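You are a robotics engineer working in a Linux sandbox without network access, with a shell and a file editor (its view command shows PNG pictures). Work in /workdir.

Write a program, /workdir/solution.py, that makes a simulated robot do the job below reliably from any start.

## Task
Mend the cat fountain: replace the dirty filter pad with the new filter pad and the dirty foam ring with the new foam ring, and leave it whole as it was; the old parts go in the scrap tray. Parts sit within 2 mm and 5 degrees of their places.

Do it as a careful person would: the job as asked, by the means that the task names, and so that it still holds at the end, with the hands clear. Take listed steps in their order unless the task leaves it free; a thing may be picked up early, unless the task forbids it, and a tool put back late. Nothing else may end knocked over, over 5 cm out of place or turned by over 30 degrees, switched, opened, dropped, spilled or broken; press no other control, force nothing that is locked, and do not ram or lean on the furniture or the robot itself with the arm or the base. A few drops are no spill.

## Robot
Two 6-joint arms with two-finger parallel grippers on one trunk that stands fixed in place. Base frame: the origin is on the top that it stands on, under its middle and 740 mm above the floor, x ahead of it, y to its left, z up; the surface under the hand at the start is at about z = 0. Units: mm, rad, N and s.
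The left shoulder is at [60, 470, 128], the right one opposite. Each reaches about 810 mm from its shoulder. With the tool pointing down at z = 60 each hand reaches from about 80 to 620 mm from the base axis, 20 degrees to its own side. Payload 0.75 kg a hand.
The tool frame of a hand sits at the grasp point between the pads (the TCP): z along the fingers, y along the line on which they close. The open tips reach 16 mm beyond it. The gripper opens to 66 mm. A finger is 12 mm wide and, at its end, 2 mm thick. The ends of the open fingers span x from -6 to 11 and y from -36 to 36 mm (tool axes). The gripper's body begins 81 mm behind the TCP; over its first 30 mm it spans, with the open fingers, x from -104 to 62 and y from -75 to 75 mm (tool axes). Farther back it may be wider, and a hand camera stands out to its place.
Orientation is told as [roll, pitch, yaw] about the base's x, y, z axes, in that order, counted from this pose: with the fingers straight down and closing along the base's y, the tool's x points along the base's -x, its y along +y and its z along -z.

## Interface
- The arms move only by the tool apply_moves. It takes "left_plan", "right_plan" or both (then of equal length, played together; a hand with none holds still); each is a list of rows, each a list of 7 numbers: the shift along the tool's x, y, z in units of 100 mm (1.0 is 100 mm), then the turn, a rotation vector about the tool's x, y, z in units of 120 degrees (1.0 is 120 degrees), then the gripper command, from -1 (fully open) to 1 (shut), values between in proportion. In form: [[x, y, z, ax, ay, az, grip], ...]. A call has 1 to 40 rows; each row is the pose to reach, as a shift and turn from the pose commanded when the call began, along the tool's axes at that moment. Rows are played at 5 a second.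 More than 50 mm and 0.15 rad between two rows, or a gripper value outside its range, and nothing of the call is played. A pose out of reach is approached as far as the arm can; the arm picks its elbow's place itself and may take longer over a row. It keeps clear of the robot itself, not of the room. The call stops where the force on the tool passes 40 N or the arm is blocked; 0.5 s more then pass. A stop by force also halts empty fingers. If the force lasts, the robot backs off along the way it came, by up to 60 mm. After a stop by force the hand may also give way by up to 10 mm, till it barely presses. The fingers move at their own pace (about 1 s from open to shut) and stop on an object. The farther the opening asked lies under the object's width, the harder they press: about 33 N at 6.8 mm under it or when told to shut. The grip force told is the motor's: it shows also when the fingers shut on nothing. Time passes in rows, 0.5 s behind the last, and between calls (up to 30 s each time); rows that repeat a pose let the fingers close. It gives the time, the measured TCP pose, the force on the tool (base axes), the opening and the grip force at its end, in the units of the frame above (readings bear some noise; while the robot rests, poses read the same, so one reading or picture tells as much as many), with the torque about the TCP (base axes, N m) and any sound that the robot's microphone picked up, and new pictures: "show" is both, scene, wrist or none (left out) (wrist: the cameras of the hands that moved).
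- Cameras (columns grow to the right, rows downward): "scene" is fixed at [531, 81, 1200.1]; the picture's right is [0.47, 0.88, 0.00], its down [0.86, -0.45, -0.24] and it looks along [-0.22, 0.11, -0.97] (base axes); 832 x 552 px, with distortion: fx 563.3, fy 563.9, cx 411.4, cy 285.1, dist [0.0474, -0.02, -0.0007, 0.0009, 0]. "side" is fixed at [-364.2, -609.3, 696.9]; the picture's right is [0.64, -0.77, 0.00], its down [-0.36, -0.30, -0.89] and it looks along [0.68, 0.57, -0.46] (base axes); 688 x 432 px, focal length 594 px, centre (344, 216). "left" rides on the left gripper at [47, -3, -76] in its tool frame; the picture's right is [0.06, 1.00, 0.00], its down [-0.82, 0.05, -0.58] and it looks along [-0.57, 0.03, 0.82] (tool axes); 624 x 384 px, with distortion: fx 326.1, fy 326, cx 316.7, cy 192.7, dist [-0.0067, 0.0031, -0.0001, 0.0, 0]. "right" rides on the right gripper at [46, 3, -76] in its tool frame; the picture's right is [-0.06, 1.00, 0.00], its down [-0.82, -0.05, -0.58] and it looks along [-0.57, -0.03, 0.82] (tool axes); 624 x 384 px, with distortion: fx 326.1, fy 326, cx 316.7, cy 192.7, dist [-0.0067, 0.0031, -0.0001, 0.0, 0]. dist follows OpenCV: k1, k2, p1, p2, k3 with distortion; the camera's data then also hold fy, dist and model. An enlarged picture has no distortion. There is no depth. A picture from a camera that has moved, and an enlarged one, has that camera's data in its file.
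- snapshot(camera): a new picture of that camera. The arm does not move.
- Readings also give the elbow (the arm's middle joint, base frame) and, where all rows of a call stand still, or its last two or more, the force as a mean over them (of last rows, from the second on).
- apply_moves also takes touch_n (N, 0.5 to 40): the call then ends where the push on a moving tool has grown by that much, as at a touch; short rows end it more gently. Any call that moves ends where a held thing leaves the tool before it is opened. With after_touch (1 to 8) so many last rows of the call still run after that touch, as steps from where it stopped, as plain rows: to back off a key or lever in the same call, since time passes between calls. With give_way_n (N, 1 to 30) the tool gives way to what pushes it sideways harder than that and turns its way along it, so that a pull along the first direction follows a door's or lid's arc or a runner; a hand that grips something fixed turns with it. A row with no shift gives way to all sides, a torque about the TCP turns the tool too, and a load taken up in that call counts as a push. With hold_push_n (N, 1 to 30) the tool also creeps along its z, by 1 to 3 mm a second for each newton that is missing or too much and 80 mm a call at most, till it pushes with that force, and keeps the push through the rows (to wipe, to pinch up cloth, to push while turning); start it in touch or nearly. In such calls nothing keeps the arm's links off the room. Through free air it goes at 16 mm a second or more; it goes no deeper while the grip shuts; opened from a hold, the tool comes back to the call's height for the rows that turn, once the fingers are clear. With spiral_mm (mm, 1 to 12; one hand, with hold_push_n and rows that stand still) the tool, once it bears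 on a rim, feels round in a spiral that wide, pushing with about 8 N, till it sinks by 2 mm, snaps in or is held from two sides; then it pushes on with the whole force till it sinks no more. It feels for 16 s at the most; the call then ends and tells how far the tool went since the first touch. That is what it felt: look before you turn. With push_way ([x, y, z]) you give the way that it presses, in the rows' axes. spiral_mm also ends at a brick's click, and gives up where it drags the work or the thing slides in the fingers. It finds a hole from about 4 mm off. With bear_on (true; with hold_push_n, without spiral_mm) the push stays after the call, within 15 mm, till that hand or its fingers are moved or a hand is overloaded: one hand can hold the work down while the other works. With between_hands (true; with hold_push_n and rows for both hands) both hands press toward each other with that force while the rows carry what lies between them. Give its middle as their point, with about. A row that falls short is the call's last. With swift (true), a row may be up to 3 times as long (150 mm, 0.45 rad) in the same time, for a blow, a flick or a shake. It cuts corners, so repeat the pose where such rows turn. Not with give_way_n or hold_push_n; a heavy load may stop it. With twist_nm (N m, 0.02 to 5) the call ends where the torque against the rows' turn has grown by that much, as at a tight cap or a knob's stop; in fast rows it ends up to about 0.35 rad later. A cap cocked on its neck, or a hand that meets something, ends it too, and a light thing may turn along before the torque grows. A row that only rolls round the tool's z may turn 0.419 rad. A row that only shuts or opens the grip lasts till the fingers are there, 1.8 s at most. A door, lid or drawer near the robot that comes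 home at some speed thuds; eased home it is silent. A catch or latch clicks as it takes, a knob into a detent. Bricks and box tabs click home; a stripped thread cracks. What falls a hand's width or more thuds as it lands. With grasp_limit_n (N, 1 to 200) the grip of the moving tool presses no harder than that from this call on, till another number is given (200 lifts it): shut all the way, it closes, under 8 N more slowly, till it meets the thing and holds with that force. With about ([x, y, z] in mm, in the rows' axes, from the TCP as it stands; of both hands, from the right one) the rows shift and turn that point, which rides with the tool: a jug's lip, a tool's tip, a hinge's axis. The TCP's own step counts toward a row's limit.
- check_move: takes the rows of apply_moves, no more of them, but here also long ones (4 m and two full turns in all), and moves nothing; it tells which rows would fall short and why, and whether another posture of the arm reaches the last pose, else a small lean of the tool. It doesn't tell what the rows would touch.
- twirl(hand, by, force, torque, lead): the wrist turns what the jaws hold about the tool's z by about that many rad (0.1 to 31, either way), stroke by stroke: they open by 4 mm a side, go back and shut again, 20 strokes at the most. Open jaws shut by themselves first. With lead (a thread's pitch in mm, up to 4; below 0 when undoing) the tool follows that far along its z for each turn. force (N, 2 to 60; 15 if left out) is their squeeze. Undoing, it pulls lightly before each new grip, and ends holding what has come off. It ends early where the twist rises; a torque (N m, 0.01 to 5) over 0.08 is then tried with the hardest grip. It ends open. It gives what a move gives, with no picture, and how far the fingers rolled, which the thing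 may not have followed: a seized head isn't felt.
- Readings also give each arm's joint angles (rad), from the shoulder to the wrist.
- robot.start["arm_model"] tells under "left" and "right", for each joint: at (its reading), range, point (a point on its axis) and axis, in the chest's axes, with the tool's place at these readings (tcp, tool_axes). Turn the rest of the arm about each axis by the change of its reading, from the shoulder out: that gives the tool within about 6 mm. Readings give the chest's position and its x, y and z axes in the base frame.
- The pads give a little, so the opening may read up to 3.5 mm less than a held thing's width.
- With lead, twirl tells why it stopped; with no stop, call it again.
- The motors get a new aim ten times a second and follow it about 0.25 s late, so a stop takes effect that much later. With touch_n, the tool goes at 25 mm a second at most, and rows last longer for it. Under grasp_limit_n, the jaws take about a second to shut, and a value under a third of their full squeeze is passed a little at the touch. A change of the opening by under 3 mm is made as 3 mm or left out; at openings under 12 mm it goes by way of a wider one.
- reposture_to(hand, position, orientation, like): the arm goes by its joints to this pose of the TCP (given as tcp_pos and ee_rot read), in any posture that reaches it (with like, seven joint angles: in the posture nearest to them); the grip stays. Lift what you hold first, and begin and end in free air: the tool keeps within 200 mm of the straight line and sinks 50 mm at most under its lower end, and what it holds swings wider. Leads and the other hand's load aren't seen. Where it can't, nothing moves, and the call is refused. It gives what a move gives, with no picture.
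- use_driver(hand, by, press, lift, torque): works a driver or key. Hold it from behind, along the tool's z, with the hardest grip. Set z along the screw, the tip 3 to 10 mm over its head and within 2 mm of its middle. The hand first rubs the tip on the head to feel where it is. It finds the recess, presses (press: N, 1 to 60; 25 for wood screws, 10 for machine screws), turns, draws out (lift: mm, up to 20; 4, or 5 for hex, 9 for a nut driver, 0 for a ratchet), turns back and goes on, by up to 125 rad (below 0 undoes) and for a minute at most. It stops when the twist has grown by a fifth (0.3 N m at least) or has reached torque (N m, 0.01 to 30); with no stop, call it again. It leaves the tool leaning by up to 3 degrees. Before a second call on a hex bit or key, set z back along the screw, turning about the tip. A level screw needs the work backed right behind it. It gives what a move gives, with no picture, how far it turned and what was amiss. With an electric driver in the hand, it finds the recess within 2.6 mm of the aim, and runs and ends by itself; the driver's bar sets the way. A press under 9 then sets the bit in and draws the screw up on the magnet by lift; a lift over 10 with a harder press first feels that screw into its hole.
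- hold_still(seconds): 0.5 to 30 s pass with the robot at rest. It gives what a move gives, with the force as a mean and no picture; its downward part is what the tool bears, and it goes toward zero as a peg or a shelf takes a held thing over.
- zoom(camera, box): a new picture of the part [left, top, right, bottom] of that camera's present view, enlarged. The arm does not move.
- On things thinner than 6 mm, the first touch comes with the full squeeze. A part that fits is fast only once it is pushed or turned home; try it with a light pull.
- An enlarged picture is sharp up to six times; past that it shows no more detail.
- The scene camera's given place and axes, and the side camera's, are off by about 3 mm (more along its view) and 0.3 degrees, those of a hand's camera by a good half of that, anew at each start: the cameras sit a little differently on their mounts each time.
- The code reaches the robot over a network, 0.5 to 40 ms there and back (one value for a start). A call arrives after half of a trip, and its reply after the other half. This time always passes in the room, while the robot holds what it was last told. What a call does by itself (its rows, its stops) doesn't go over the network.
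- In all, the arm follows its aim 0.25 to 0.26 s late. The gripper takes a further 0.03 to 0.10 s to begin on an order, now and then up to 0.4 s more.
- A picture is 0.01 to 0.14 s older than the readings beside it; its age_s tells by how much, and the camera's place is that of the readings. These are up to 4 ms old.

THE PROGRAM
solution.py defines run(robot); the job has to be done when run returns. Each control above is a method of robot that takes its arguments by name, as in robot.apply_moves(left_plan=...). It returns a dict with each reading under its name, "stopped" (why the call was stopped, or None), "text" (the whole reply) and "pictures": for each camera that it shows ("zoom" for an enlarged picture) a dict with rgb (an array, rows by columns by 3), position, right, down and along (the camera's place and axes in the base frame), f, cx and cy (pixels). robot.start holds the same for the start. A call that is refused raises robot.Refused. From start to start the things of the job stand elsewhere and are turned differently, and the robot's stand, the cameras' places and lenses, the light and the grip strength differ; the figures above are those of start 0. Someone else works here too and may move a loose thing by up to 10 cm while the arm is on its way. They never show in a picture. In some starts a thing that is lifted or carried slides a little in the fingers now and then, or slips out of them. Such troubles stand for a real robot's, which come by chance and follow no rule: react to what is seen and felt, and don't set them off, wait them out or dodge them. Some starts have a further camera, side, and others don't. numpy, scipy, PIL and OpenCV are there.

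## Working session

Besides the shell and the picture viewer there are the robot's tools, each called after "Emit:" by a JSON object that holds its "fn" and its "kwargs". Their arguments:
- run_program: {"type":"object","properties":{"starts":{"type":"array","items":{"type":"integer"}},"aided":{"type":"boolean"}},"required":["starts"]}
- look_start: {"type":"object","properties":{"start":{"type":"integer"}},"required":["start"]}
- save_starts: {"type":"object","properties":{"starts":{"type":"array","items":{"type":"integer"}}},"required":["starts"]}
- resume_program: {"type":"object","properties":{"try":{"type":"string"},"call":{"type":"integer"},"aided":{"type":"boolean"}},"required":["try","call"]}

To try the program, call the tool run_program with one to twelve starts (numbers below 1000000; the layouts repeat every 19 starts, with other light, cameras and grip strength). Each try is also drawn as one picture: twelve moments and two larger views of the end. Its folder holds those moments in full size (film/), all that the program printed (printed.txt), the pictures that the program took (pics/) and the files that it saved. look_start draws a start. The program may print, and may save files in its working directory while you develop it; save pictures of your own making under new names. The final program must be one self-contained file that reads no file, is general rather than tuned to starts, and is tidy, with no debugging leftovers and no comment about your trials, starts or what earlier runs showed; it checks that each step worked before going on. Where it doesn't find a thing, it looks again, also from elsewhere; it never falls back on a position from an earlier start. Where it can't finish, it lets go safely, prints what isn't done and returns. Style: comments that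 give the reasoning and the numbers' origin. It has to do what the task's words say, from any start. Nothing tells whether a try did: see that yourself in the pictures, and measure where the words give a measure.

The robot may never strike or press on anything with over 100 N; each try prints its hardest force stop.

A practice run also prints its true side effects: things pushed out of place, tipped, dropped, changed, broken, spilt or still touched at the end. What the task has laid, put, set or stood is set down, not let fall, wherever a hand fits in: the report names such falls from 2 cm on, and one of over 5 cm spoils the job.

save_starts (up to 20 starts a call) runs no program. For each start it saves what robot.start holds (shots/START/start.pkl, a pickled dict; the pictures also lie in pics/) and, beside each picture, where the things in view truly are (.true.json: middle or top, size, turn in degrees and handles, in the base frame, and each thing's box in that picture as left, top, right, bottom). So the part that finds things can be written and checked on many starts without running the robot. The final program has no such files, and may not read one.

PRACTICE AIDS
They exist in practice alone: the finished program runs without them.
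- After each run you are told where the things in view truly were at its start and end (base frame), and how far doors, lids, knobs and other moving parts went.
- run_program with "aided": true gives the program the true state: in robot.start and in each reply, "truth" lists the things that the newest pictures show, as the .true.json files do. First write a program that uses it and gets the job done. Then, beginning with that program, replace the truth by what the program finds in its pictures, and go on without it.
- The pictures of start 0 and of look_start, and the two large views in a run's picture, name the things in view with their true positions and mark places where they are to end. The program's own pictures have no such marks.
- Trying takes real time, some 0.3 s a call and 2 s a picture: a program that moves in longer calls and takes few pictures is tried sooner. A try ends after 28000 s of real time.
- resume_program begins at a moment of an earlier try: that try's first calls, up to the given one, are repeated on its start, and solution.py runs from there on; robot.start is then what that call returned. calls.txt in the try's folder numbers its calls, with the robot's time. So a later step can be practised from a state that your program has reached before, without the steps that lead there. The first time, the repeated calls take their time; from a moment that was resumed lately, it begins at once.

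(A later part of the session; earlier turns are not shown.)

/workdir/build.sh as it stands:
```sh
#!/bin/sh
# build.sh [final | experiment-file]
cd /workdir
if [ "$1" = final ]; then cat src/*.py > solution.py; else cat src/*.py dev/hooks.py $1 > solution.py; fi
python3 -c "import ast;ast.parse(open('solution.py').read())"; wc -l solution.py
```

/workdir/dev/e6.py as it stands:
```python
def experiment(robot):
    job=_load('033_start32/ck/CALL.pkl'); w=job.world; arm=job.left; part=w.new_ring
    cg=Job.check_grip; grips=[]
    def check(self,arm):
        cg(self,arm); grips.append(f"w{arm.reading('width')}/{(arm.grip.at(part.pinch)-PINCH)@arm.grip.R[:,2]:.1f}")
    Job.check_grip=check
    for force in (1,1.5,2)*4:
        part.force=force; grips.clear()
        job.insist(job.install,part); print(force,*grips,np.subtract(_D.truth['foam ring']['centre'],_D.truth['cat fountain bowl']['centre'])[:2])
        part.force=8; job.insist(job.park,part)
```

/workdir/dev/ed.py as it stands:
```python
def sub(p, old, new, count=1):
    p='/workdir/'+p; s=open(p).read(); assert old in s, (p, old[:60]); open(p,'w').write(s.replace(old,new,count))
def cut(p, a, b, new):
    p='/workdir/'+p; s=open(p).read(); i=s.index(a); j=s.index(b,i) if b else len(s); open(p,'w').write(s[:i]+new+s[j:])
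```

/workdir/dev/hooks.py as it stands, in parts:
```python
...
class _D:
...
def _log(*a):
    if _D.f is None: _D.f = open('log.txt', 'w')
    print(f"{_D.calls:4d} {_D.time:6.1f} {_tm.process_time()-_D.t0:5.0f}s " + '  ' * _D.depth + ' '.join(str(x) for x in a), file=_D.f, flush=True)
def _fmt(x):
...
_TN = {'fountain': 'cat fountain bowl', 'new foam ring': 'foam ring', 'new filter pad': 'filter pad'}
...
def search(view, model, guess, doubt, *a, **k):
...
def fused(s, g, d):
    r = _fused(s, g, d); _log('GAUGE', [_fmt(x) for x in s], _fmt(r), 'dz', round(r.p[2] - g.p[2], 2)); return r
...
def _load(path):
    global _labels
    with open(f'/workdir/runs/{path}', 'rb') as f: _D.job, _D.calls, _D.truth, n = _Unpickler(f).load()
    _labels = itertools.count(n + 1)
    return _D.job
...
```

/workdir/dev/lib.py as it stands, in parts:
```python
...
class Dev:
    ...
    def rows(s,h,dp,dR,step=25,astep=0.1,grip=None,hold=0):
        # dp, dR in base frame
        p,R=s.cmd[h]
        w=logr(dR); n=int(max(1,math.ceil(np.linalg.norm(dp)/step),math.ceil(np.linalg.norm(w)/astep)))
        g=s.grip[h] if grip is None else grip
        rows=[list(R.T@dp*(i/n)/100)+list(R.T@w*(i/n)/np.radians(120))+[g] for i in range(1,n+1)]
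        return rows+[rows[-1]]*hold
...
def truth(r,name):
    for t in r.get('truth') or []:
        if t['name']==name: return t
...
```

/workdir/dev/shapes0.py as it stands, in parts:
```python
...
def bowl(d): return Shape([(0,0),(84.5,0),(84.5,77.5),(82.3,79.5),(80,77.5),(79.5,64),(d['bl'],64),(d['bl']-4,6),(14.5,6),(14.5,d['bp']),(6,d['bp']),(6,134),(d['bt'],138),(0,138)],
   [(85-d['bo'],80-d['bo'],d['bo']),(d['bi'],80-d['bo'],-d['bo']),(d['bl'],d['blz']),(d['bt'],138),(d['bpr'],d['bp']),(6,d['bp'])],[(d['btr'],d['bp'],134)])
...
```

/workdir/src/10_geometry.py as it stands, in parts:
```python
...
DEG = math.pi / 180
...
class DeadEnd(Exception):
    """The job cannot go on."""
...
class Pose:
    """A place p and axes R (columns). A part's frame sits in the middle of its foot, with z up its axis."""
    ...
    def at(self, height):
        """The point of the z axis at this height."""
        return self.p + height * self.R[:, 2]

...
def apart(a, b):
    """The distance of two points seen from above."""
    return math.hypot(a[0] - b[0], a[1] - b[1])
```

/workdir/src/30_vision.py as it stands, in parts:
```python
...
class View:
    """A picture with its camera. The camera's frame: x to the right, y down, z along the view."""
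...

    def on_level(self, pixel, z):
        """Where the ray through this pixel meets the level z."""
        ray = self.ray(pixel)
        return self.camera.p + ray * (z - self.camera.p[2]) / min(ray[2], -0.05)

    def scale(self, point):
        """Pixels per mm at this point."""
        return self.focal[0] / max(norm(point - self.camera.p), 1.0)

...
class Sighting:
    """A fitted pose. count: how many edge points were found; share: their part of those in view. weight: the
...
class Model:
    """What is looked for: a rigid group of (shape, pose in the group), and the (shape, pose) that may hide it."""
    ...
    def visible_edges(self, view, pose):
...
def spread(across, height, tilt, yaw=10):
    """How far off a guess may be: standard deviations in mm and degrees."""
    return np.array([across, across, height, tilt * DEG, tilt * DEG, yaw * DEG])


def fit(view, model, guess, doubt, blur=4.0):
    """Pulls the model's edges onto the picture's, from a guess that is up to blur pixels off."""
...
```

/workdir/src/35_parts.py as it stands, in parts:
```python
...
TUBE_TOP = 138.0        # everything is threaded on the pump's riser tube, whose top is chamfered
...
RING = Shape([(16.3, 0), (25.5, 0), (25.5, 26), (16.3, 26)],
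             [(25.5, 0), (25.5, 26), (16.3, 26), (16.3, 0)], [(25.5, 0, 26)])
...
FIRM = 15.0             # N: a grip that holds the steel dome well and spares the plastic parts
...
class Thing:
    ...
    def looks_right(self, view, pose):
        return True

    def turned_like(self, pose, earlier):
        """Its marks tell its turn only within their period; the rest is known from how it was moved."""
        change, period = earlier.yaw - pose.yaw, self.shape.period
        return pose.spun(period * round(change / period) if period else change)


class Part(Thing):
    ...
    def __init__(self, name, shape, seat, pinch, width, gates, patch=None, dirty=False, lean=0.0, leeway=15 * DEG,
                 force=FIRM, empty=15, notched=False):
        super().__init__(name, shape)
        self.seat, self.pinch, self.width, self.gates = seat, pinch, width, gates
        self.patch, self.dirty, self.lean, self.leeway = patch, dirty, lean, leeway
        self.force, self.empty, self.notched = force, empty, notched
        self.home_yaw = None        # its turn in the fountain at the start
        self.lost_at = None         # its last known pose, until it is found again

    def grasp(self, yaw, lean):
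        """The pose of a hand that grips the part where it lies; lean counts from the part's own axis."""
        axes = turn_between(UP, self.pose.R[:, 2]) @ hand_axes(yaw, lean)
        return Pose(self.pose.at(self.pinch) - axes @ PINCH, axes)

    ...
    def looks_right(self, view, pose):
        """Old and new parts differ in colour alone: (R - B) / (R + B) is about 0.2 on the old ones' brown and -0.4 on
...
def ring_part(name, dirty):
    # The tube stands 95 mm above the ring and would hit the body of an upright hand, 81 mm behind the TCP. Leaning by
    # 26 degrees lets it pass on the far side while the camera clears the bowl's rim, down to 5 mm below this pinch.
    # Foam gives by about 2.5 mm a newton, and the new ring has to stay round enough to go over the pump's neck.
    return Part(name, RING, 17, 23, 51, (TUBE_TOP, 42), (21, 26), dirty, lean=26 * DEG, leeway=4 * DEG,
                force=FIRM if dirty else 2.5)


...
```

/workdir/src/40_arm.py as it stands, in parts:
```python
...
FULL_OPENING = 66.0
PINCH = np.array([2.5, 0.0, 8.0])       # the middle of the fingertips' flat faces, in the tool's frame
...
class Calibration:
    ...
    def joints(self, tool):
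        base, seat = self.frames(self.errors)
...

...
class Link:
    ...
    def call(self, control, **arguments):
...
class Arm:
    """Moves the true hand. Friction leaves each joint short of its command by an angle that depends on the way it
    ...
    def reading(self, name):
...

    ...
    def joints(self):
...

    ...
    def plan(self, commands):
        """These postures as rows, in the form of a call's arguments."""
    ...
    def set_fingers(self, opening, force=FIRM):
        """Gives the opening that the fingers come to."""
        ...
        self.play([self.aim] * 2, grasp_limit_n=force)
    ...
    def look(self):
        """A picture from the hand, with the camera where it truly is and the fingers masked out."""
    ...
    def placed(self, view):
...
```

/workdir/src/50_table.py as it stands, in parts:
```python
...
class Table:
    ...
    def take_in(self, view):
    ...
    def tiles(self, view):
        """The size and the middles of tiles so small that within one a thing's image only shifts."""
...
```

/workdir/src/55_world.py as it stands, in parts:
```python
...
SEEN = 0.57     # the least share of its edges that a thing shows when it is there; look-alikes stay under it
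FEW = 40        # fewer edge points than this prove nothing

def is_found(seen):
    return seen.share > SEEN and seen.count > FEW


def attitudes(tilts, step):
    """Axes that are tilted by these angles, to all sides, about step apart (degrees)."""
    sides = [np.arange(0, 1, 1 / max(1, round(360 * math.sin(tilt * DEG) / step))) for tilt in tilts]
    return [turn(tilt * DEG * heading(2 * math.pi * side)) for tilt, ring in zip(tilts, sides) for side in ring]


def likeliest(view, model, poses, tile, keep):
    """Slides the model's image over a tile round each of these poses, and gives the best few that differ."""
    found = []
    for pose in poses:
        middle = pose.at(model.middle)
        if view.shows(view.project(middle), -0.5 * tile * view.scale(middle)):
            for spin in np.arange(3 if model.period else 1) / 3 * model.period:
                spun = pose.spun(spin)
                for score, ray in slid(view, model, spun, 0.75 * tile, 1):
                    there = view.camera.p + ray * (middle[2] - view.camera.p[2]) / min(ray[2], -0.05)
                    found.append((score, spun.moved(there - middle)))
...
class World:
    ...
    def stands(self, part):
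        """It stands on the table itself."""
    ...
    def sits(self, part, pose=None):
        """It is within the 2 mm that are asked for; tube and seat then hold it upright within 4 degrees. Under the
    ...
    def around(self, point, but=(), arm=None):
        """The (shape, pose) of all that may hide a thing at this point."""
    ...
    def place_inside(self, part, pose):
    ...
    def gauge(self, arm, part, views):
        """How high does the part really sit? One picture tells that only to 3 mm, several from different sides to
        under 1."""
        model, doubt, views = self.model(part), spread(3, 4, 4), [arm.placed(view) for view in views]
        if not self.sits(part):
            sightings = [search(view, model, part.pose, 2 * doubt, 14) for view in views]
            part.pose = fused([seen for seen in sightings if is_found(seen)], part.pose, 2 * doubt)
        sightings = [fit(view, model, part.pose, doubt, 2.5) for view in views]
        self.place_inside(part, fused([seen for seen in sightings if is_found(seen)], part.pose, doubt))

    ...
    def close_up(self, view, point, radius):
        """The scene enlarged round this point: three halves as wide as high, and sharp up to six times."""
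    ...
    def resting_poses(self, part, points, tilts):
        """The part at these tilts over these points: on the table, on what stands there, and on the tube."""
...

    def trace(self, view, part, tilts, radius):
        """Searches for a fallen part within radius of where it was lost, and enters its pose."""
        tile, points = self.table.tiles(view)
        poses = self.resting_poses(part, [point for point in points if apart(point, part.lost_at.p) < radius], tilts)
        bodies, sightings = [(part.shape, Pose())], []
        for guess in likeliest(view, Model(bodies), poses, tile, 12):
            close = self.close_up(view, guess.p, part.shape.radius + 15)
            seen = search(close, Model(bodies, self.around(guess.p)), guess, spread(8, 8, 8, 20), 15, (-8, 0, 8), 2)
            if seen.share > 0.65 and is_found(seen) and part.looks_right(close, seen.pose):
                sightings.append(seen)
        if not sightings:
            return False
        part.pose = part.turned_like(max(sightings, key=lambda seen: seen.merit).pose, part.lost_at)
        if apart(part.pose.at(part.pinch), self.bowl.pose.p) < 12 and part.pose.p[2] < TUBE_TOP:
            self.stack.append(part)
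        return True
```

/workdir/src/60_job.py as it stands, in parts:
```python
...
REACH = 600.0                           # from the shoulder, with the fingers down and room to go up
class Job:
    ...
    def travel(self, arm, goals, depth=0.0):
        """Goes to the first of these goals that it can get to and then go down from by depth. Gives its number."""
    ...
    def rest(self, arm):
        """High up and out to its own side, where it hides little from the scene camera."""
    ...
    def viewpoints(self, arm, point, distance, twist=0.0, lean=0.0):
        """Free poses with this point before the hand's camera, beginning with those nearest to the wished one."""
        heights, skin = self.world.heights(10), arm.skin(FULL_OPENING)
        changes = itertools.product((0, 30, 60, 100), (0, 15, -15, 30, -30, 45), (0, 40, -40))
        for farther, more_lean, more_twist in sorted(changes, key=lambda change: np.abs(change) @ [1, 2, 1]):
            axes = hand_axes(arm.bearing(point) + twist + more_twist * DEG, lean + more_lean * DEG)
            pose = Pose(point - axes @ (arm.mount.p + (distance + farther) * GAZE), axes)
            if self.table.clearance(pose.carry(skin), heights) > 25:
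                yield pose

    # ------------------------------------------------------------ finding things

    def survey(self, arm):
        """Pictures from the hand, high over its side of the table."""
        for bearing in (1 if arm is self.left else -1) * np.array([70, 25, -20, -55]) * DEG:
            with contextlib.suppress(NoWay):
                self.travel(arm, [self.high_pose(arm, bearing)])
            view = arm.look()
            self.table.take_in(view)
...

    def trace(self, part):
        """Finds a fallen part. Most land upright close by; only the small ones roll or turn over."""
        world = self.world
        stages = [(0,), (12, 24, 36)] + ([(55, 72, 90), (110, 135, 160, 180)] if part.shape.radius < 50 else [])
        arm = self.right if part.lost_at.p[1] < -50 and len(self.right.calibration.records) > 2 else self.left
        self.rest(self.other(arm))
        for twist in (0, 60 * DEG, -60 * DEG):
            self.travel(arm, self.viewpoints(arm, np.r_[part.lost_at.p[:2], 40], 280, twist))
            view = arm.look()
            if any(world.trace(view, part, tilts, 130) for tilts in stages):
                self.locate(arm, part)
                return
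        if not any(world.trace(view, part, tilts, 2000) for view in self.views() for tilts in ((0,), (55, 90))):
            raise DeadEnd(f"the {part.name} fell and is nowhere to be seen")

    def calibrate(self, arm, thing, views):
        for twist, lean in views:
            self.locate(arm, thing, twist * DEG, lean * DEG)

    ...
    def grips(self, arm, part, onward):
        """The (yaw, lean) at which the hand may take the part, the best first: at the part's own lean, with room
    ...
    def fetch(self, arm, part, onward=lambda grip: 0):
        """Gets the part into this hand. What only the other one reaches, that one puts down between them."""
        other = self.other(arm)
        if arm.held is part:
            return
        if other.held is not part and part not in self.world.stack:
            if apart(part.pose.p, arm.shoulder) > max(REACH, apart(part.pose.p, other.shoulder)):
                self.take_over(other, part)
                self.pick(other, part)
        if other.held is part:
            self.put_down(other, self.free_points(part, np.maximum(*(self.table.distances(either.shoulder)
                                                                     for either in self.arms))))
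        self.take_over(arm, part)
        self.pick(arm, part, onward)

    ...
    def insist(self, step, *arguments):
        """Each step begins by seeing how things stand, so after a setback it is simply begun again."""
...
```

```bash
cd /workdir; sed -i 's/CALL/543/' dev/e6.py; ./build.sh dev/e6.py
```

```text
1999 solution.py
```

Emit:
{"fn": "resume_program", "kwargs": {"try": "033_start32", "call": 543, "aided": true}}

```text
start 32: the program ran to its end; ended at 2559 s after 1415 calls; force stops 0; side effects: none; picture: runs/034_start32/film.png
truly, at the start (base frame, mm): cat fountain bowl middle [194.0, 215.0, 69.0], turned -79.0 degrees; foam ring middle [444.0, 179.0, 13.0], turned -128.0 degrees; filter pad middle [344.0, 414.0, 11.0], turned 89.0 degrees; steel dome middle [194.0, 215.0, 98.0], turned -79.0 degrees; flower spout middle [194.0, 215.0, 139.0], turned -79.0 degrees; scrap tray top [440.0, -120.0, 4.0], turned -90.0 degrees
truly, at the end (base frame, mm): cat fountain bowl middle [194.0, 215.0, 69.0], turned -79.0 degrees; foam ring middle [417.0, 212.0, 13.0], turned -160.0 degrees; pump cage middle [337.0, 140.0, 25.0], turned -65.0 degrees; filter holder middle [28.0, 176.0, 17.0], turned -73.0 degrees; filter pad middle [344.0, 414.0, 11.0], turned 89.0 degrees; steel dome middle [282.0, 607.0, 24.0], turned 15.0 degrees; flower spout middle [339.0, 267.0, 17.0], turned -36.0 degrees; dirty filter pad middle [439.0, -160.0, 15.0], turned -132.0 degrees; dirty foam ring middle [442.0, -51.0, 17.0], turned 121.0 degrees; scrap tray top [440.0, -120.0, 4.0], turned -90.0 degrees; leaflet middle [597.0, 257.0, 133.0], turned -90.0 degrees; scrap tray middle [440.0, -120.0, 15.0], turned -90.0 degrees
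1 w48.3/1.9 w48.3/2.0 w49.1/4.1 [1. 0.]
1.5 w43.5/1.3 w43.5/1.3 w49.1/7.1 [-1.  0.]
2 w43.5/1.5 w43.5/1.4 w49.1/2.0 [ 0. -2.]
1 w47.0/2.1 w47.0/2.0 w49.1/3.1 [ 0. -2.]
1.5 w46.4/1.8 w46.6/1.7 w49.1/2.9 [ 1. -1.]
2 w43.7/0.8 w43.7/0.8 w49.1/1.4 [0. 0.]
1 w47.0/-0.8 w47.0/-0.8 w49.1/-0.2 [ 1. -1.]
1.5 w47.2/1.6 w47.2/1.5 w49.1/2.9 [ 1. -1.]
2 w43.0/1.2 w43.0/1.3 w42.8/1.3 [0. 0.]
1 w48.3/1.8 w48.3/1.1 w50.4/2.0 [0. 0.]
1.5 w45.1/0.1 w45.1/0.0 w49.1/0.0 [0. 0.]
2 w44.7/1.9 w44.7/1.8 w49.1/3.0 [ 0. -1.]
calls 1958 time 2559 cpu 55
```

```bash
cd /workdir; for d in runs/0*; do if ! grep -q injected $d/log.txt 2>/dev/null; then grep -H -m2 -E "STOPPED.*(left|slip)|slipped out" $d/log.txt 2>/dev/null | sed -E 's/  */ /g' | cut -c1-170 | head -1; fi; done | head -40
```

```text
runs/014_start1/log.txt: 243 423.8 19s STOPPED stopped in row 2 (left hand): the held thing left the tool; the commanded pose is now the measured one
runs/015_start0/log.txt: 241 413.1 17s STOPPED stopped in row 2 (left hand): the held thing left the tool; the commanded pose is now the measured one
runs/015_start1/log.txt: 250 435.7 19s STOPPED stopped in row 2 (left hand): the held thing left the tool; the commanded pose is now the measured one
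runs/015_start4/log.txt: 249 429.3 25s STOPPED stopped in row 1 (left hand): the held thing left the tool; the commanded pose is now the measured one
runs/015_start5/log.txt: 245 412.9 21s STOPPED stopped in row 2 (left hand): the held thing left the tool; the commanded pose is now the measured one
runs/018_start2/log.txt: 313 468.8 30s STOPPED stopped in row 2 (left hand): the held thing left the tool; the commanded pose is now the measured one
runs/018_start3/log.txt: 346 453.4 27s STOPPED stopped in row 2 (left hand): the held thing left the tool; the commanded pose is now the measured one
runs/018_start4/log.txt: 313 458.6 29s STOPPED stopped in row 1 (left hand): the held thing left the tool; the commanded pose is now the measured one
runs/018_start6/log.txt: 301 443.5 23s STOPPED stopped in row 2 (left hand): the held thing left the tool; the commanded pose is now the measured one
runs/018_start7/log.txt: 307 458.1 26s STOPPED stopped in row 2 (left hand): the held thing left the tool; the commanded pose is now the measured one
runs/018_start9/log.txt: 316 474.7 27s STOPPED stopped in row 2 (left hand): the held thing left the tool; the commanded pose is now the measured one
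runs/019_start2/log.txt: 329 485.2 32s STOPPED stopped in row 2 (left hand): the held thing left the tool; the commanded pose is now the measured one
runs/019_start4/log.txt: 314 464.3 28s STOPPED stopped in row 1 (left hand): the held thing left the tool; the commanded pose is now the measured one
runs/020_start2/log.txt: 326 480.7 1s STOPPED stopped in row 2 (left hand): the held thing left the tool; the commanded pose is now the measured one
runs/021_start2/log.txt: 325 479.1 0s STOPPED stopped in row 2 (left hand): the held thing left the tool; the commanded pose is now the measured one
runs/022_start2/log.txt: 327 482.0 0s STOPPED stopped in row 2 (left hand): the held thing left the tool; the commanded pose is now the measured one
runs/023_start2/log.txt: 328 481.7 0s STOPPED stopped in row 2 (left hand): the held thing left the tool; the commanded pose is now the measured one
runs/024_start10/log.txt: 353 496.6 27s STOPPED stopped in row 2 (left hand): the held thing left the tool; the commanded pose is now the measured one
runs/024_start11/log.txt: 309 442.2 24s !! check_grip Setback the dirty foam ring has slipped out
runs/024_start12/log.txt: 355 487.3 24s STOPPED stopped in row 2 (left hand): the held thing left the tool; the commanded pose is now the measured one
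runs/024_start13/log.txt: 348 476.8 21s STOPPED stopped in row 2 (left hand): the held thing left the tool; the commanded pose is now the measured one
runs/025_start12/log.txt: 423 562.6 28s STOPPED stopped in row 2 (left hand): the held thing left the tool; the commanded pose is now the measured one
runs/025_start14/log.txt: 268 369.1 24s STOPPED stopped in row 8 (left hand): the held thing left the tool; the commanded pose is now the measured one
runs/025_start15/log.txt: 418 562.2 29s STOPPED stopped in row 2 (left hand): the held thing left the tool; the commanded pose is now the measured one
runs/025_start16/log.txt: 411 569.6 29s STOPPED stopped in row 2 (left hand): the held thing left the tool; the commanded pose is now the measured one
runs/025_start17/log.txt: 421 574.2 29s STOPPED stopped in row 2 (left hand): the held thing left the tool; the commanded pose is now the measured one
runs/025_start18/log.txt: 441 594.9 36s STOPPED stopped in row 2 (left hand): the held thing left the tool; the commanded pose is now the measured one
runs/026_start15/log.txt: 420 563.8 1s STOPPED stopped in row 2 (left hand): the held thing left the tool; the commanded pose is now the measured one
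runs/027_start15/log.txt: 840 1113.2 14s STOPPED stopped in row 10 (left hand): the held thing left the tool; the commanded pose is now the measured one
runs/028_start29/log.txt: 125 178.0 18s STOPPED stopped in row 12 (left hand): the held thing left the tool; the commanded pose is now the measured one
runs/030_start37/log.txt: 851 1118.5 3s STOPPED stopped in row 4 (left hand): the held thing left the tool; the commanded pose is now the measured one
runs/034_start32/log.txt:1713 2246.9 42s STOPPED stopped in row 7 (left hand): the held thing left the tool; the commanded pose is now the measured one
```

```bash
cd /workdir; dev/inj 033 14 | head -90
```

```text
== 033_start30
326 injected pump cage <[249 155 117] tilt0>
338 = True <[247 157 17] tilt1> true[251. 158. 37.] foot12 tilt0
649 stopped in row 7 (left hand): the held thing left the tool
649 !! along Setback the left arm was stopped: stopped in row 7 (left hand): the held thing left the tool
661 = True <[289 466 1] tilt0> true[292. 469. 11.] foot0 tilt0
787 !! pick Setback the fingers did not close on the flower spout
== 033_start31
175 injected dirty filter pad <[145 -34 58] tilt0>
187 = True <[144 -34 0] tilt0> true[159. -29. 11.] foot0 tilt0
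331 injected pump cage <[236 204 80] tilt0>
343 = True <[144 159 148] tilt90> true[183. 169. 105.] foot80 tilt0
383 !! locate Setback the pump cage is not to be seen
389 = True <[420 414 207] tilt39> true[183. 169. 105.] foot80 tilt0
409 = True <[454 408 22] tilt71> true[183. 169. 105.] foot80 tilt0
434 !! locate NoWay the left arm has no way there
467 injected dirty foam ring <[99 138. 150] tilt0>
475 = True <[99. 144 29] tilt1> true[110. 142. 30.] foot17 tilt0
518 !! review Setback the new foam ring does not show in its place
601 !! locate NoWay the left arm has no way there
== 033_start32
276 injected filter holder <[51 204 119] tilt0>
288 = True <[21 180 0] tilt0> true[28. 176. 17.] foot0 tilt0
320 injected pump cage <[189 218 118] tilt0>
332 = True <[188 220 17] tilt1> true[194. 215. 37.] foot12 tilt0
424 injected dirty foam ring <[335 43 95] tilt0>
434 = True <[337 75 -1] tilt0> true[344. 75. 13.] foot0 tilt180
460 !! pick Setback the fingers did not close on the dirty foam ring
603 stopped in row 2 (left hand): the held thing left the tool
603 !! along Setback the left arm was stopped: stopped in row 2 (left hand): the held thing left the tool
606 injected new foam ring <[190 219 100] tilt0>
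614 = True <[185 223 28] tilt1> true[193. 215. 30.] foot17 tilt0
== 033_start33
178 injected dirty filter pad <[158 -46 116] tilt0>
190 = True <[124 -93 -0] tilt0> true[119. -95. 11.] foot0 tilt0
392 injected dirty foam ring <[294 5 99] tilt0>
404 = True <[223 71 7] tilt34> true[212. 79. 39.] foot7 tilt130
420 !! pick Setback the right arm did not get there
438 !! locate NoWay the right arm has no way there
454 !! locate Setback the dirty foam ring is not to be seen
458 = True <H[427 912 34] lean90> true[212. 79. 39.] foot7 tilt130
486 !! pick Setback the fingers did not close on the dirty foam ring
== 033_start34
181 injected dirty filter pad <[157 -67 89] tilt0>
193 = True <[181 -40 0] tilt0> true[178. -43. 11.] foot0 tilt0
349 injected pump cage <[324 225 59] tilt0>
361 = True <[332 204 -0] tilt0> true[330. 201. 25.] foot0 tilt0
501 injected pump cage <[212 114 156] tilt0>
511 = True <[171 81 31] tilt89> true[273. 146. 105.] foot80 tilt0
544 !! locate NoWay the left arm has no way there
== 033_start35
122 injected steel dome <[181 142 123] tilt0>
134 = True <[182 143 73] tilt0> true[185. 148. 98.] foot74 tilt0
310 injected filter holder <[181 142. 145] tilt0>
322 = True <[182 142 63] tilt0> true[185. 147. 81.] foot64 tilt0
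623 injected filter holder <[176 142 157] tilt0>
633 = True <[164 148 120] tilt50> true[155. 158. 131.] foot42 tilt50
```

```bash
cd /workdir; dev/lg 034 1690 1745 'search|SYNC|add ' | head -50
```

```text
1690 = True <[410.45 215.18 0.] tilt0.0 yaw-56.5> true[416. 214. 13.] foot0.0 tilt0 yaw-153.0
1690 insist . new foam ring
1690 install new foam ring
1690 rest right
1690 locate left fountain
1693 along <H[168.6 262.07 198.31] lean0.0 yaw-63> off[0.02 0.78 2.39] [-0.58 -0.36 0.1] F[2.7 -1.4 -5.1] w65.9
1694 sight left fountain 20 v161
1694 = True <[188.85 217.93 0.] tilt0.0 yaw11.2> true[194. 215. 69.] foot0.0 tilt0 yaw-79.0
1694 fetch left new foam ring .
1694 take_over left new foam ring
1694 rest right
1694 pick left new foam ring .
1694 locate left new foam ring
1697 along <H[394.67 229.12 82.24] lean0.0 yaw-36> off[-0.85 -0.58 -0.36] [-0.13 -0.04 0.12] F[-8.8 5. 0.4] w65.9
1698 sight left new foam ring 20 v162
1698 = True <[410.44 215.09 0.] tilt0.0 yaw-56.5> true[416. 214. 13.] foot0.0 tilt0 yaw-153.0
1699 set_fingers (73.0,) -> 65.9 gf0.0
1702 along <H[409.74 216.13 66.29] lean26.0 yaw-56> off[-0.21 0.86 -0.71] [-0.14 0.33 0.08] F[1.4 -0.8 4.5] w65.9
1702 sight left new foam ring
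1703 = True <[410.47 215.15 0.] tilt0.0 yaw-56.5> true[416. 214. 13.] foot0.0 tilt0 yaw-153.0
1704 along <H[409.77 216.19 66.29] lean26.0 yaw-56> off[0.22 -0.47 -0.55] [0.17 -0.01 -0.05] F[-7.6 5.3 0.7] w65.9
1704 lower left <H[409.77 216.19 31.29] lean26.0 yaw-56> [0. 0. 1.]
1705 along <H[409.77 216.19 61.74] lean26.0 yaw-56> off[-0.07 -0.47 0.13] [-0.1 -0.08 -0.22] F[1.6 -0.6 4.] w65.9
1706 along <H[409.77 216.19 57.74] lean26.0 yaw-56> off[-0.01 -0.42 0.36] [0.04 0.07 -0.07] F[1.6 -1.4 4.7] w65.9
1707 along <H[409.77 216.19 53.74] lean26.0 yaw-56> off[0.17 -0.32 -0.38] [0.06 0.24 -0.1] F[1.2 -0.8 5.] w65.9
1708 along <H[409.77 216.19 47.74] lean26.0 yaw-56> off[-0.16 0.09 0.57] [0.01 0.17 0.09] F[2.9 -0.5 5.] w65.9
1709 along <H[409.77 216.19 38.74] lean26.0 yaw-56> off[0.84 -0.58 0.19] [-0.07 -0.29 0.13] F[2.5 0.1 4.8] w65.9
1710 along <H[409.77 216.19 33.29] lean26.0 yaw-56> off[-0.66 0.27 -0.41] [0.11 -0.04 -0.11] F[-2.5 0.3 2.8] w65.9
1711 along <H[409.77 216.19 31.29] lean26.0 yaw-56> off[-0.96 0.68 -1.01] [0.28 0.19 -0.02] F[-4.9 1.4 2.9] w65.9
1711 = 0.00
1712 set_fingers (0, 1.5) -> 47.5 gf0.9
1712 lift left new foam ring -0.98
1713 STOPPED stopped in row 7 (left hand): the held thing left the tool; the commanded pose is now the measured one
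1713 !! along Setback the left arm was stopped: stopped in row 7 (left hand): the held thing left the tool; the commanded pose is now the measured one
1713 !! lift Setback the left arm was stopped: stopped in row 7 (left hand): the held thing left the tool; the commanded pose is now the measured one
1713 !! pick Setback the left arm was stopped: stopped in row 7 (left hand): the held thing left the tool; the commanded pose is now the measured one
1713 !! fetch Setback the left arm was stopped: stopped in row 7 (left hand): the held thing left the tool; the commanded pose is now the measured one
1713 !! install Setback the left arm was stopped: stopped in row 7 (left hand): the held thing left the tool; the commanded pose is now the measured one
1715 recover
1715 check_grip left
1717 set_fingers (0, 1.5) -> 0.0 gf14.9
1718 set_fingers (73.0,) -> 65.5 gf0.0
1718 !! check_grip Setback the new foam ring has slipped out
1718 !! recover Setback the new foam ring has slipped out
1720 recover
1720 rise left
1721 along <H[408.61 217.59 77.91] lean25.0 yaw-56> off[0.61 -0.79 1.81] [-0.18 -0.2 0.16] F[-1.4 -0.3 -6.7] w65.5
1721 rise right
1721 trace new foam ring
1721 rest right
```

```bash
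cd /workdir; grep -n -E "insist .*new foam ring" runs/033_start30/log.txt runs/033_start35/log.txt | head; ls runs/033_start30/ck | tr '\n' ' '; dev/lg 034 1721 1730 'search|SYNC|add ' | head -20
```

```text
runs/033_start30/log.txt:737: 442  596.2    30s   insist . new foam ring
runs/033_start35/log.txt:808: 481  623.2    38s   insist . new foam ring
0.pkl 125.pkl 142.pkl 175.pkl 232.pkl 248.pkl 281.pkl 298.pkl 373.pkl 390.pkl 426.pkl 442.pkl 466.pkl 509.pkl 528.pkl 573.pkl 594.pkl 61.pkl 630.pkl 684.pkl 716.pkl 736.pkl 767.pkl 819.pkl 82.pkl 843.pkl 849.pkl 852.pkl 99.pkl 1721 along <H[408.61 217.59 77.91] lean25.0 yaw-56> off[0.61 -0.79 1.81] [-0.18 -0.2 0.16] F[-1.4 -0.3 -6.7] w65.5
1721 rise right
1721 trace new foam ring
1721 rest right
1724 along <H[352.35 260.29 219.85] lean0.0 yaw-36> off[-0.25 -0.79 0.76] [-0.01 -0.04 -0.25] F[-7.6 5.1 -4.9] w65.5
1725 trace v165 new foam ring (0) 130
1725 = True <[406.83 214.52 5.95] tilt0.8 yaw-56.2> true[414. 212. 13.] foot0.0 tilt0 yaw-155.0
1725 locate left new foam ring
1728 along <H[391.02 228.7 88.19] lean0.0 yaw-36> off[0.25 1.45 0.] [0.1 0.13 0.04] F[2.1 -0.5 5.5] w65.5
1729 sight left new foam ring 20 v166
1729 = True <[408.78 213.26 0.] tilt0.0 yaw-56.2> true[414. 212. 13.] foot0.0 tilt0 yaw-155.0
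1729 install new foam ring
1729 fetch left new foam ring .
1729 take_over left new foam ring
1729 rest right
1729 pick left new foam ring .
1729 locate left new foam ring
```

```bash
cd /workdir; cat > dev/e6.py <<'E'
def experiment(robot):
    job=_load('033_start30/ck/442.pkl'); w=job.world; arm=job.left; part=w.new_ring
    cg=Job.check_grip; grips=[]
    def check(self,arm):
        try: cg(self,arm)
        except Setback: grips.append('LOST'); raise
        grips.append(f"w{arm.reading('width')}/{(arm.grip.at(part.pinch)-PINCH)@arm.grip.R[:,2]:.1f}")
    Job.check_grip=check
    for force in (1,)*20:
        part.force=force; grips.clear()
        job.insist(job.install,part); print(force,*grips,np.subtract(_D.truth['foam ring']['centre'],_D.truth['cat fountain bowl']['centre'])[:2])
        part.force=8; job.insist(job.park,part)
E
./build.sh dev/e6.py
```

```text
2001 solution.py
```

Emit:
{"fn": "resume_program", "kwargs": {"try": "033_start30", "call": 442, "aided": true}}

```text
start 30: the program ran to its end; ended at 3794 s after 2393 calls; force stops 0; side effects: none; picture: runs/035_start30/film.png
truly, at the start (base frame, mm): cat fountain bowl middle [251.0, 158.0, 69.0], turned -73.0 degrees; foam ring middle [412.0, 284.0, 13.0], turned -31.0 degrees; filter pad middle [293.0, 468.0, 11.0], turned 32.0 degrees; steel dome middle [251.0, 158.0, 98.0], turned -73.0 degrees; flower spout middle [251.0, 158.0, 139.0], turned -73.0 degrees; scrap tray top [440.0, -120.0, 4.0], turned -90.0 degrees; leaflet middle [590.0, 307.0, 133.0], turned -86.0 degrees
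truly, at the end (base frame, mm): cat fountain bowl middle [251.0, 158.0, 69.0], turned -73.0 degrees; foam ring middle [404.0, 214.0, 13.0], turned 69.0 degrees; pump cage middle [308.0, 308.0, 25.0], turned -52.0 degrees; filter holder middle [207.0, 695.0, 17.0], turned 42.0 degrees; filter pad middle [293.0, 468.0, 11.0], turned 32.0 degrees; steel dome middle [407.0, 635.0, 24.0], turned 10.0 degrees; flower spout middle [103.0, 193.0, 17.0], turned 159.0 degrees; dirty filter pad middle [440.0, -163.0, 15.0], turned -129.0 degrees; dirty foam ring middle [441.0, -51.0, 17.0], turned -68.0 degrees; scrap tray top [440.0, -120.0, 4.0], turned -90.0 degrees; leaflet middle [590.0, 307.0, 133.0], turned -86.0 degrees; scrap tray middle [440.0, -120.0, 15.0], turned -90.0 degrees
1 w44.9/-1.0 w44.9/-1.3 w50.7/0.8 [0. 0.]
1 w43.0/0.2 w43.2/0.2 w50.9/2.0 [1. 0.]
1 w46.6/1.2 w46.6/1.3 w50.2/2.3 [ 1. -1.]
1 w50.2/1.6 w50.2/1.6 w49.9/3.1 [ 1. -1.]
1 w47.5/-1.4 w47.5/-1.6 w50.9/-1.1 [ 1. -1.]
1 w47.4/-0.3 w47.4/-0.3 w50.9/0.9 [ 1. -1.]
1 w44.2/-1.0 w44.2/-1.1 w49.9/-0.3 [ 0. -1.]
1 w44.5/1.3 w44.5/0.8 w49.2/6.5 w49.2/6.5 w49.2/6.5 w49.2/6.5 w44.9/2.4 w44.9/2.4 w49.2/4.2 [ 1. -2.]
1 w47.5/1.2 w47.5/1.1 w49.2/2.2 [ 1. -2.]
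1 w46.0/0.7 w46.0/-5.7 w49.4/-4.1 [ 1. -1.]
1 w47.5/1.3 w47.5/1.3 w49.2/2.5 [ 1. -2.]
1 w47.4/1.4 w47.4/1.3 w49.2/2.7 [ 1. -1.]
1 w47.2/0.8 w47.2/0.6 w49.2/1.5 [ 1. -2.]
1 w47.5/1.4 w47.5/1.4 w49.2/1.8 [ 1. -1.]
1 w48.3/0.0 w48.3/-0.0 w49.2/0.1 [ 0. -1.]
1 w47.5/1.8 w47.7/1.8 w49.2/2.7 [ 0. -1.]
1 w47.4/1.2 w47.4/1.2 w49.2/2.1 [ 0. -1.]
1 w47.2/1.6 w47.2/1.5 w49.2/2.0 [ 0. -2.]
1 w48.4/2.0 w48.3/1.2 w49.2/2.3 [ 0. -1.]
1 w45.9/0.6 w45.9/0.4 w50.9/6.2 [ 0. -1.]
calls 2835 time 3794 cpu 94
```

```bash
cd /workdir; cp -r src /tmp/src_ctx7; cat > /tmp/p.py <<'E'
exec(open('/workdir/dev/ed.py').read())
sub('src/35_parts.py','force=FIRM if dirty else 2.5','force=FIRM if dirty else 1.0')
cut('src/30_vision.py','    def on_level(self','    def scale(self','')
cut('src/55_world.py','def is_found(seen):','def attitudes(','''def is_found(seen):
    return seen.share > SEEN and seen.count > FEW


def triangulated(views, model, pose, doubt, reach=0):
    """The pose on which pictures from different sides agree, if it lies within reach mm of this one."""
    if reach:
        sightings = [search(view, model, pose, 2 * doubt, reach) for view in views]
        pose = fused(filter(is_found, sightings), pose, 2 * doubt)
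    return fused(filter(is_found, [fit(view, model, pose, doubt, 2.5) for view in views]), pose, doubt)


def support(views, model, pose):
    """How well all these pictures together bear the pose out. A look-alike fits from one side only."""
    shown = [len(model.visible_edges(view, pose)[0]) for view in views]
    found = [fit(view, model, pose, spread(0.5, 0.5, 0.5, 1), 0.8).count for view in views]
    return Sighting(pose, sum(found) / max(sum(shown), 1), sum(found) if sorted(found)[-2] > FEW / 2 else 0)


''')
cut('src/55_world.py','        model, doubt, views = self.model(part), spread(3, 4, 4)','    # ------------------------------------------------------------ finding things','''        views, reach = [arm.placed(view) for view in views], 0 if self.sits(part) else 14
        self.place_inside(part, triangulated(views, self.model(part), part.pose, spread(3, 4, 4), reach))

''')
s=open('/workdir/src/55_world.py').read()
i=s.index('    def trace(self, view, part, tilts, radius):')
s=s[:i]+'''    def suspects(self, view, part, tilts, site, radius):
        """The sightings within radius of the site that may be the fallen part, the best first."""
        tile, points = self.table.tiles(view)
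        poses = self.resting_poses(part, [point for point in points if apart(point, site) < radius], tilts)
        bodies, sightings = [(part.shape, Pose())], []
        for guess in likeliest(view, Model(bodies), poses, tile, 12):
            close = self.close_up(view, guess.p, part.shape.radius + 15)
            seen = search(close, Model(bodies, self.around(guess.p)), guess, spread(8, 8, 8, 20), 15, (-8, 0, 8), 2)
            if is_found(seen) and part.looks_right(close, seen.pose):
                sightings.append(seen)
        return sorted(sightings, key=lambda seen: -seen.merit)

    def trace(self, views, part, site):
        """Searches pictures of one site for a fallen part, and enters its pose. Tells whether it is there."""
        best = Sighting(None)
        for tilts, view in itertools.product(part.falls, views):
            for suspect in self.suspects(view, part, tilts, site, 130)[:3]:
                model = Model([(part.shape, Pose())], self.around(suspect.pose.p))
                seen = support(views, model, triangulated(views, model, suspect.pose, spread(4, 4, 4), 12))
                best = max(best, seen, key=lambda one: one.merit * is_found(one))
            if best.share > 0.8:
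                break
        if is_found(best):
            part.pose = part.turned_like(best.pose, part.lost_at)
            if apart(part.pose.at(part.pinch), self.bowl.pose.p) < 12 and part.pose.p[2] < TUBE_TOP:
                self.stack.append(part)
        return is_found(best)
'''
open('/workdir/src/55_world.py','w').write(s)
cut('src/60_job.py','    def trace(self, part):','    def calibrate(','''    def sites(self, part):
        """Where a fallen part may lie: below where it was lost, or else where a wide view hints at it."""
        tried = [part.lost_at.p]
        yield tried[0]
        for view in self.views():
            for tilts in ((0,), (55, 90)):
                for seen in self.world.suspects(view, part, tilts, tried[0], 2000)[:2]:
                    if all(apart(seen.pose.p, site) > 80 for site in tried):
                        tried.append(seen.pose.p)
                        yield tried[-1]

    def trace(self, part):
        """Finds a fallen part, from three sides."""
        for site in self.sites(part):
            far = apart(site, self.left.shoulder) > REACH and len(self.right.calibration.records) > 2
            arm, views = self.right if far else self.left, []
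            self.rest(self.other(arm))
            arm.set_fingers(FULL_OPENING)
            for twist in (0, 60 * DEG, -60 * DEG):
                with contextlib.suppress(NoWay):
                    self.travel(arm, self.viewpoints(arm, np.r_[site[:2], 40], 280, twist))
                    views.append(arm.look())
            if len(views) > 1 and self.world.trace(views, part, site):
                return
        raise DeadEnd(f"the {part.name} fell and is nowhere to be seen")

''')
sub('src/60_job.py','''        """Gets the part into this hand. What only the other one reaches, that one puts down between them."""
        other = self.other(arm)
        if arm.held is part:
            return
        if other.held is not part and part not in self.world.stack:
            if apart(part.pose.p, arm.shoulder) > max(REACH, apart(part.pose.p, other.shoulder)):
''','''        """Gets the part into this hand. What lies too far or too awkwardly for it, the other one puts down between
        them."""
        other = self.other(arm)
        if arm.held is part:
            return
        if other.held is not part and part not in self.world.stack:
            reach = REACH if self.world.stands(part) else 0
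            if apart(part.pose.p, arm.shoulder) > max(reach, apart(part.pose.p, other.shoulder)):
''')
sub('src/35_parts.py','''        self.lost_at = None         # its last known pose, until it is found again
''','''        self.lost_at = None         # its last known pose, until it is found again
        # The tilts at which it may lie after a fall, the likely ones first; only the small parts roll or turn over.
        self.falls = [(0,), (12, 24, 36), (55, 72, 90), (110, 135, 160, 180)][:3 if shape is RING or shape.radius > 50 else 4]
''')
E
python3 /tmp/p.py; grep -n "_trace(World, 'trace'" dev/hooks.py
```

```text
97:_trace(World, 'trace', lambda s, r, view, thing, *a, **k: f"{r} {_fmt(thing.pose)} {_true(thing)}")
```

```bash
cd /workdir; cat > /tmp/p.py <<'E'
exec(open('/workdir/dev/ed.py').read())
cut('src/35_parts.py','        # The tilts at which it may lie after','\n    def grasp(','''        # The tilts at which it may lie after a fall, the likely ones first. Only the small parts turn over, and the
        # ring is the same either way up.
        self.falls = [(0,), (12, 24, 36), (55, 72, 90)]
        if shape.radius < 50 and shape is not RING:
            self.falls.append((110, 135, 160, 180))
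''')
E
python3 /tmp/p.py; sed -n '/^class Part/,/def grasp/p' src/35_parts.py
cat > dev/e8.py <<'E'
# repeated drops of one part on its way from the fountain to its parking place or back
import random as _rnd
_R=_rnd.Random(); _D.armed=None
_play=Arm.play
def _slip_play(self, commands, **options):
    part=self.held
    if part is None or len(commands)<9 or options or _D.armed is None: return _play(self, commands, **options)
    _D.armed-=1
    if _D.armed>=0: return _play(self, commands, **options)
    _D.armed=None
    k=_R.randint(3,len(commands)-4)
    st=_play(self,commands[:k]) if k>30 else None
    if st: return st
    head=[] if k>30 else commands[:k]
    a=self.plan(head+commands[k:k+4]); rows=a[f'{self.side}_plan']; g=1-2*min(66,float(self.reading('width'))+12)/66
    for r in rows[len(head):]: r[6]=g
    self.link.call('apply_moves',**a); self.aim=commands[k+3]
    _log('STOPPED injected',part.name,_fmt(self.pose()*self.grip))
    _play(self,[self.aim]*2); self.aim=self.joints()
    return 'injected slip'
Arm.play=_slip_play
_tr=World.trace
def _trace_p(self,views,part,site):
    r=_tr(self,views,part,site); t=_D.truth.get(_TN.get(part.name,part.name))
    print(' found' if r else ' miss', r and (np.round(part.pose.at(part.shape.height/2)).tolist(),round(part.pose.tilt/DEG)), 'true',t['centre'],t.get('tilt')); return r
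World.trace=_trace_p
def experiment(robot):
    _R.seed(str(robot.start['right_tcp_pos'])+SEED)
    job=Job(robot); w=job.world
    job.table.take_in(View(robot.start["pictures"]["scene"])); job.insist(job.prepare)
    try:
        for n in range(N):
            for step in (job.park,job.install):
                _D.armed=1 if step==job.park else 0
                print(step.__name__,end=''); job.insist(step,w.flower)
    except DeadEnd as e: print(' DEAD',e)
SEED='a'; N=3
E
./build.sh dev/e8.py
```

```text
class Part(Thing):
    """seat: the height of its foot in the fountain. pinch, width: the height at which it is gripped and its width
    there. gates: heights of its foot at which it enters a close fit on the way down. patch: (radius, height) of a
    surface that tells by its colour whether it is a dirty one. lean, leeway: of the hand that takes it in or out.
    force: of the grip, in N. empty: if they come closer than that, they hold at most what
    runs through the part. notched: it is gripped across its y axis."""

    def __init__(self, name, shape, seat, pinch, width, gates, patch=None, dirty=False, lean=0.0, leeway=15 * DEG,
                 force=FIRM, empty=15, notched=False):
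        super().__init__(name, shape)
        self.seat, self.pinch, self.width, self.gates = seat, pinch, width, gates
        self.patch, self.dirty, self.lean, self.leeway = patch, dirty, lean, leeway
        self.force, self.empty, self.notched = force, empty, notched
        self.home_yaw = None        # its turn in the fountain at the start
        self.lost_at = None         # its last known pose, until it is found again
        # The tilts at which it may lie after a fall, the likely ones first. Only the small parts turn over, and the
        # ring is the same either way up.
        self.falls = [(0,), (12, 24, 36), (55, 72, 90)]
        if shape.radius < 50 and shape is not RING:
            self.falls.append((110, 135, 160, 180))

    def grasp(self, yaw, lean):
2061 solution.py
```

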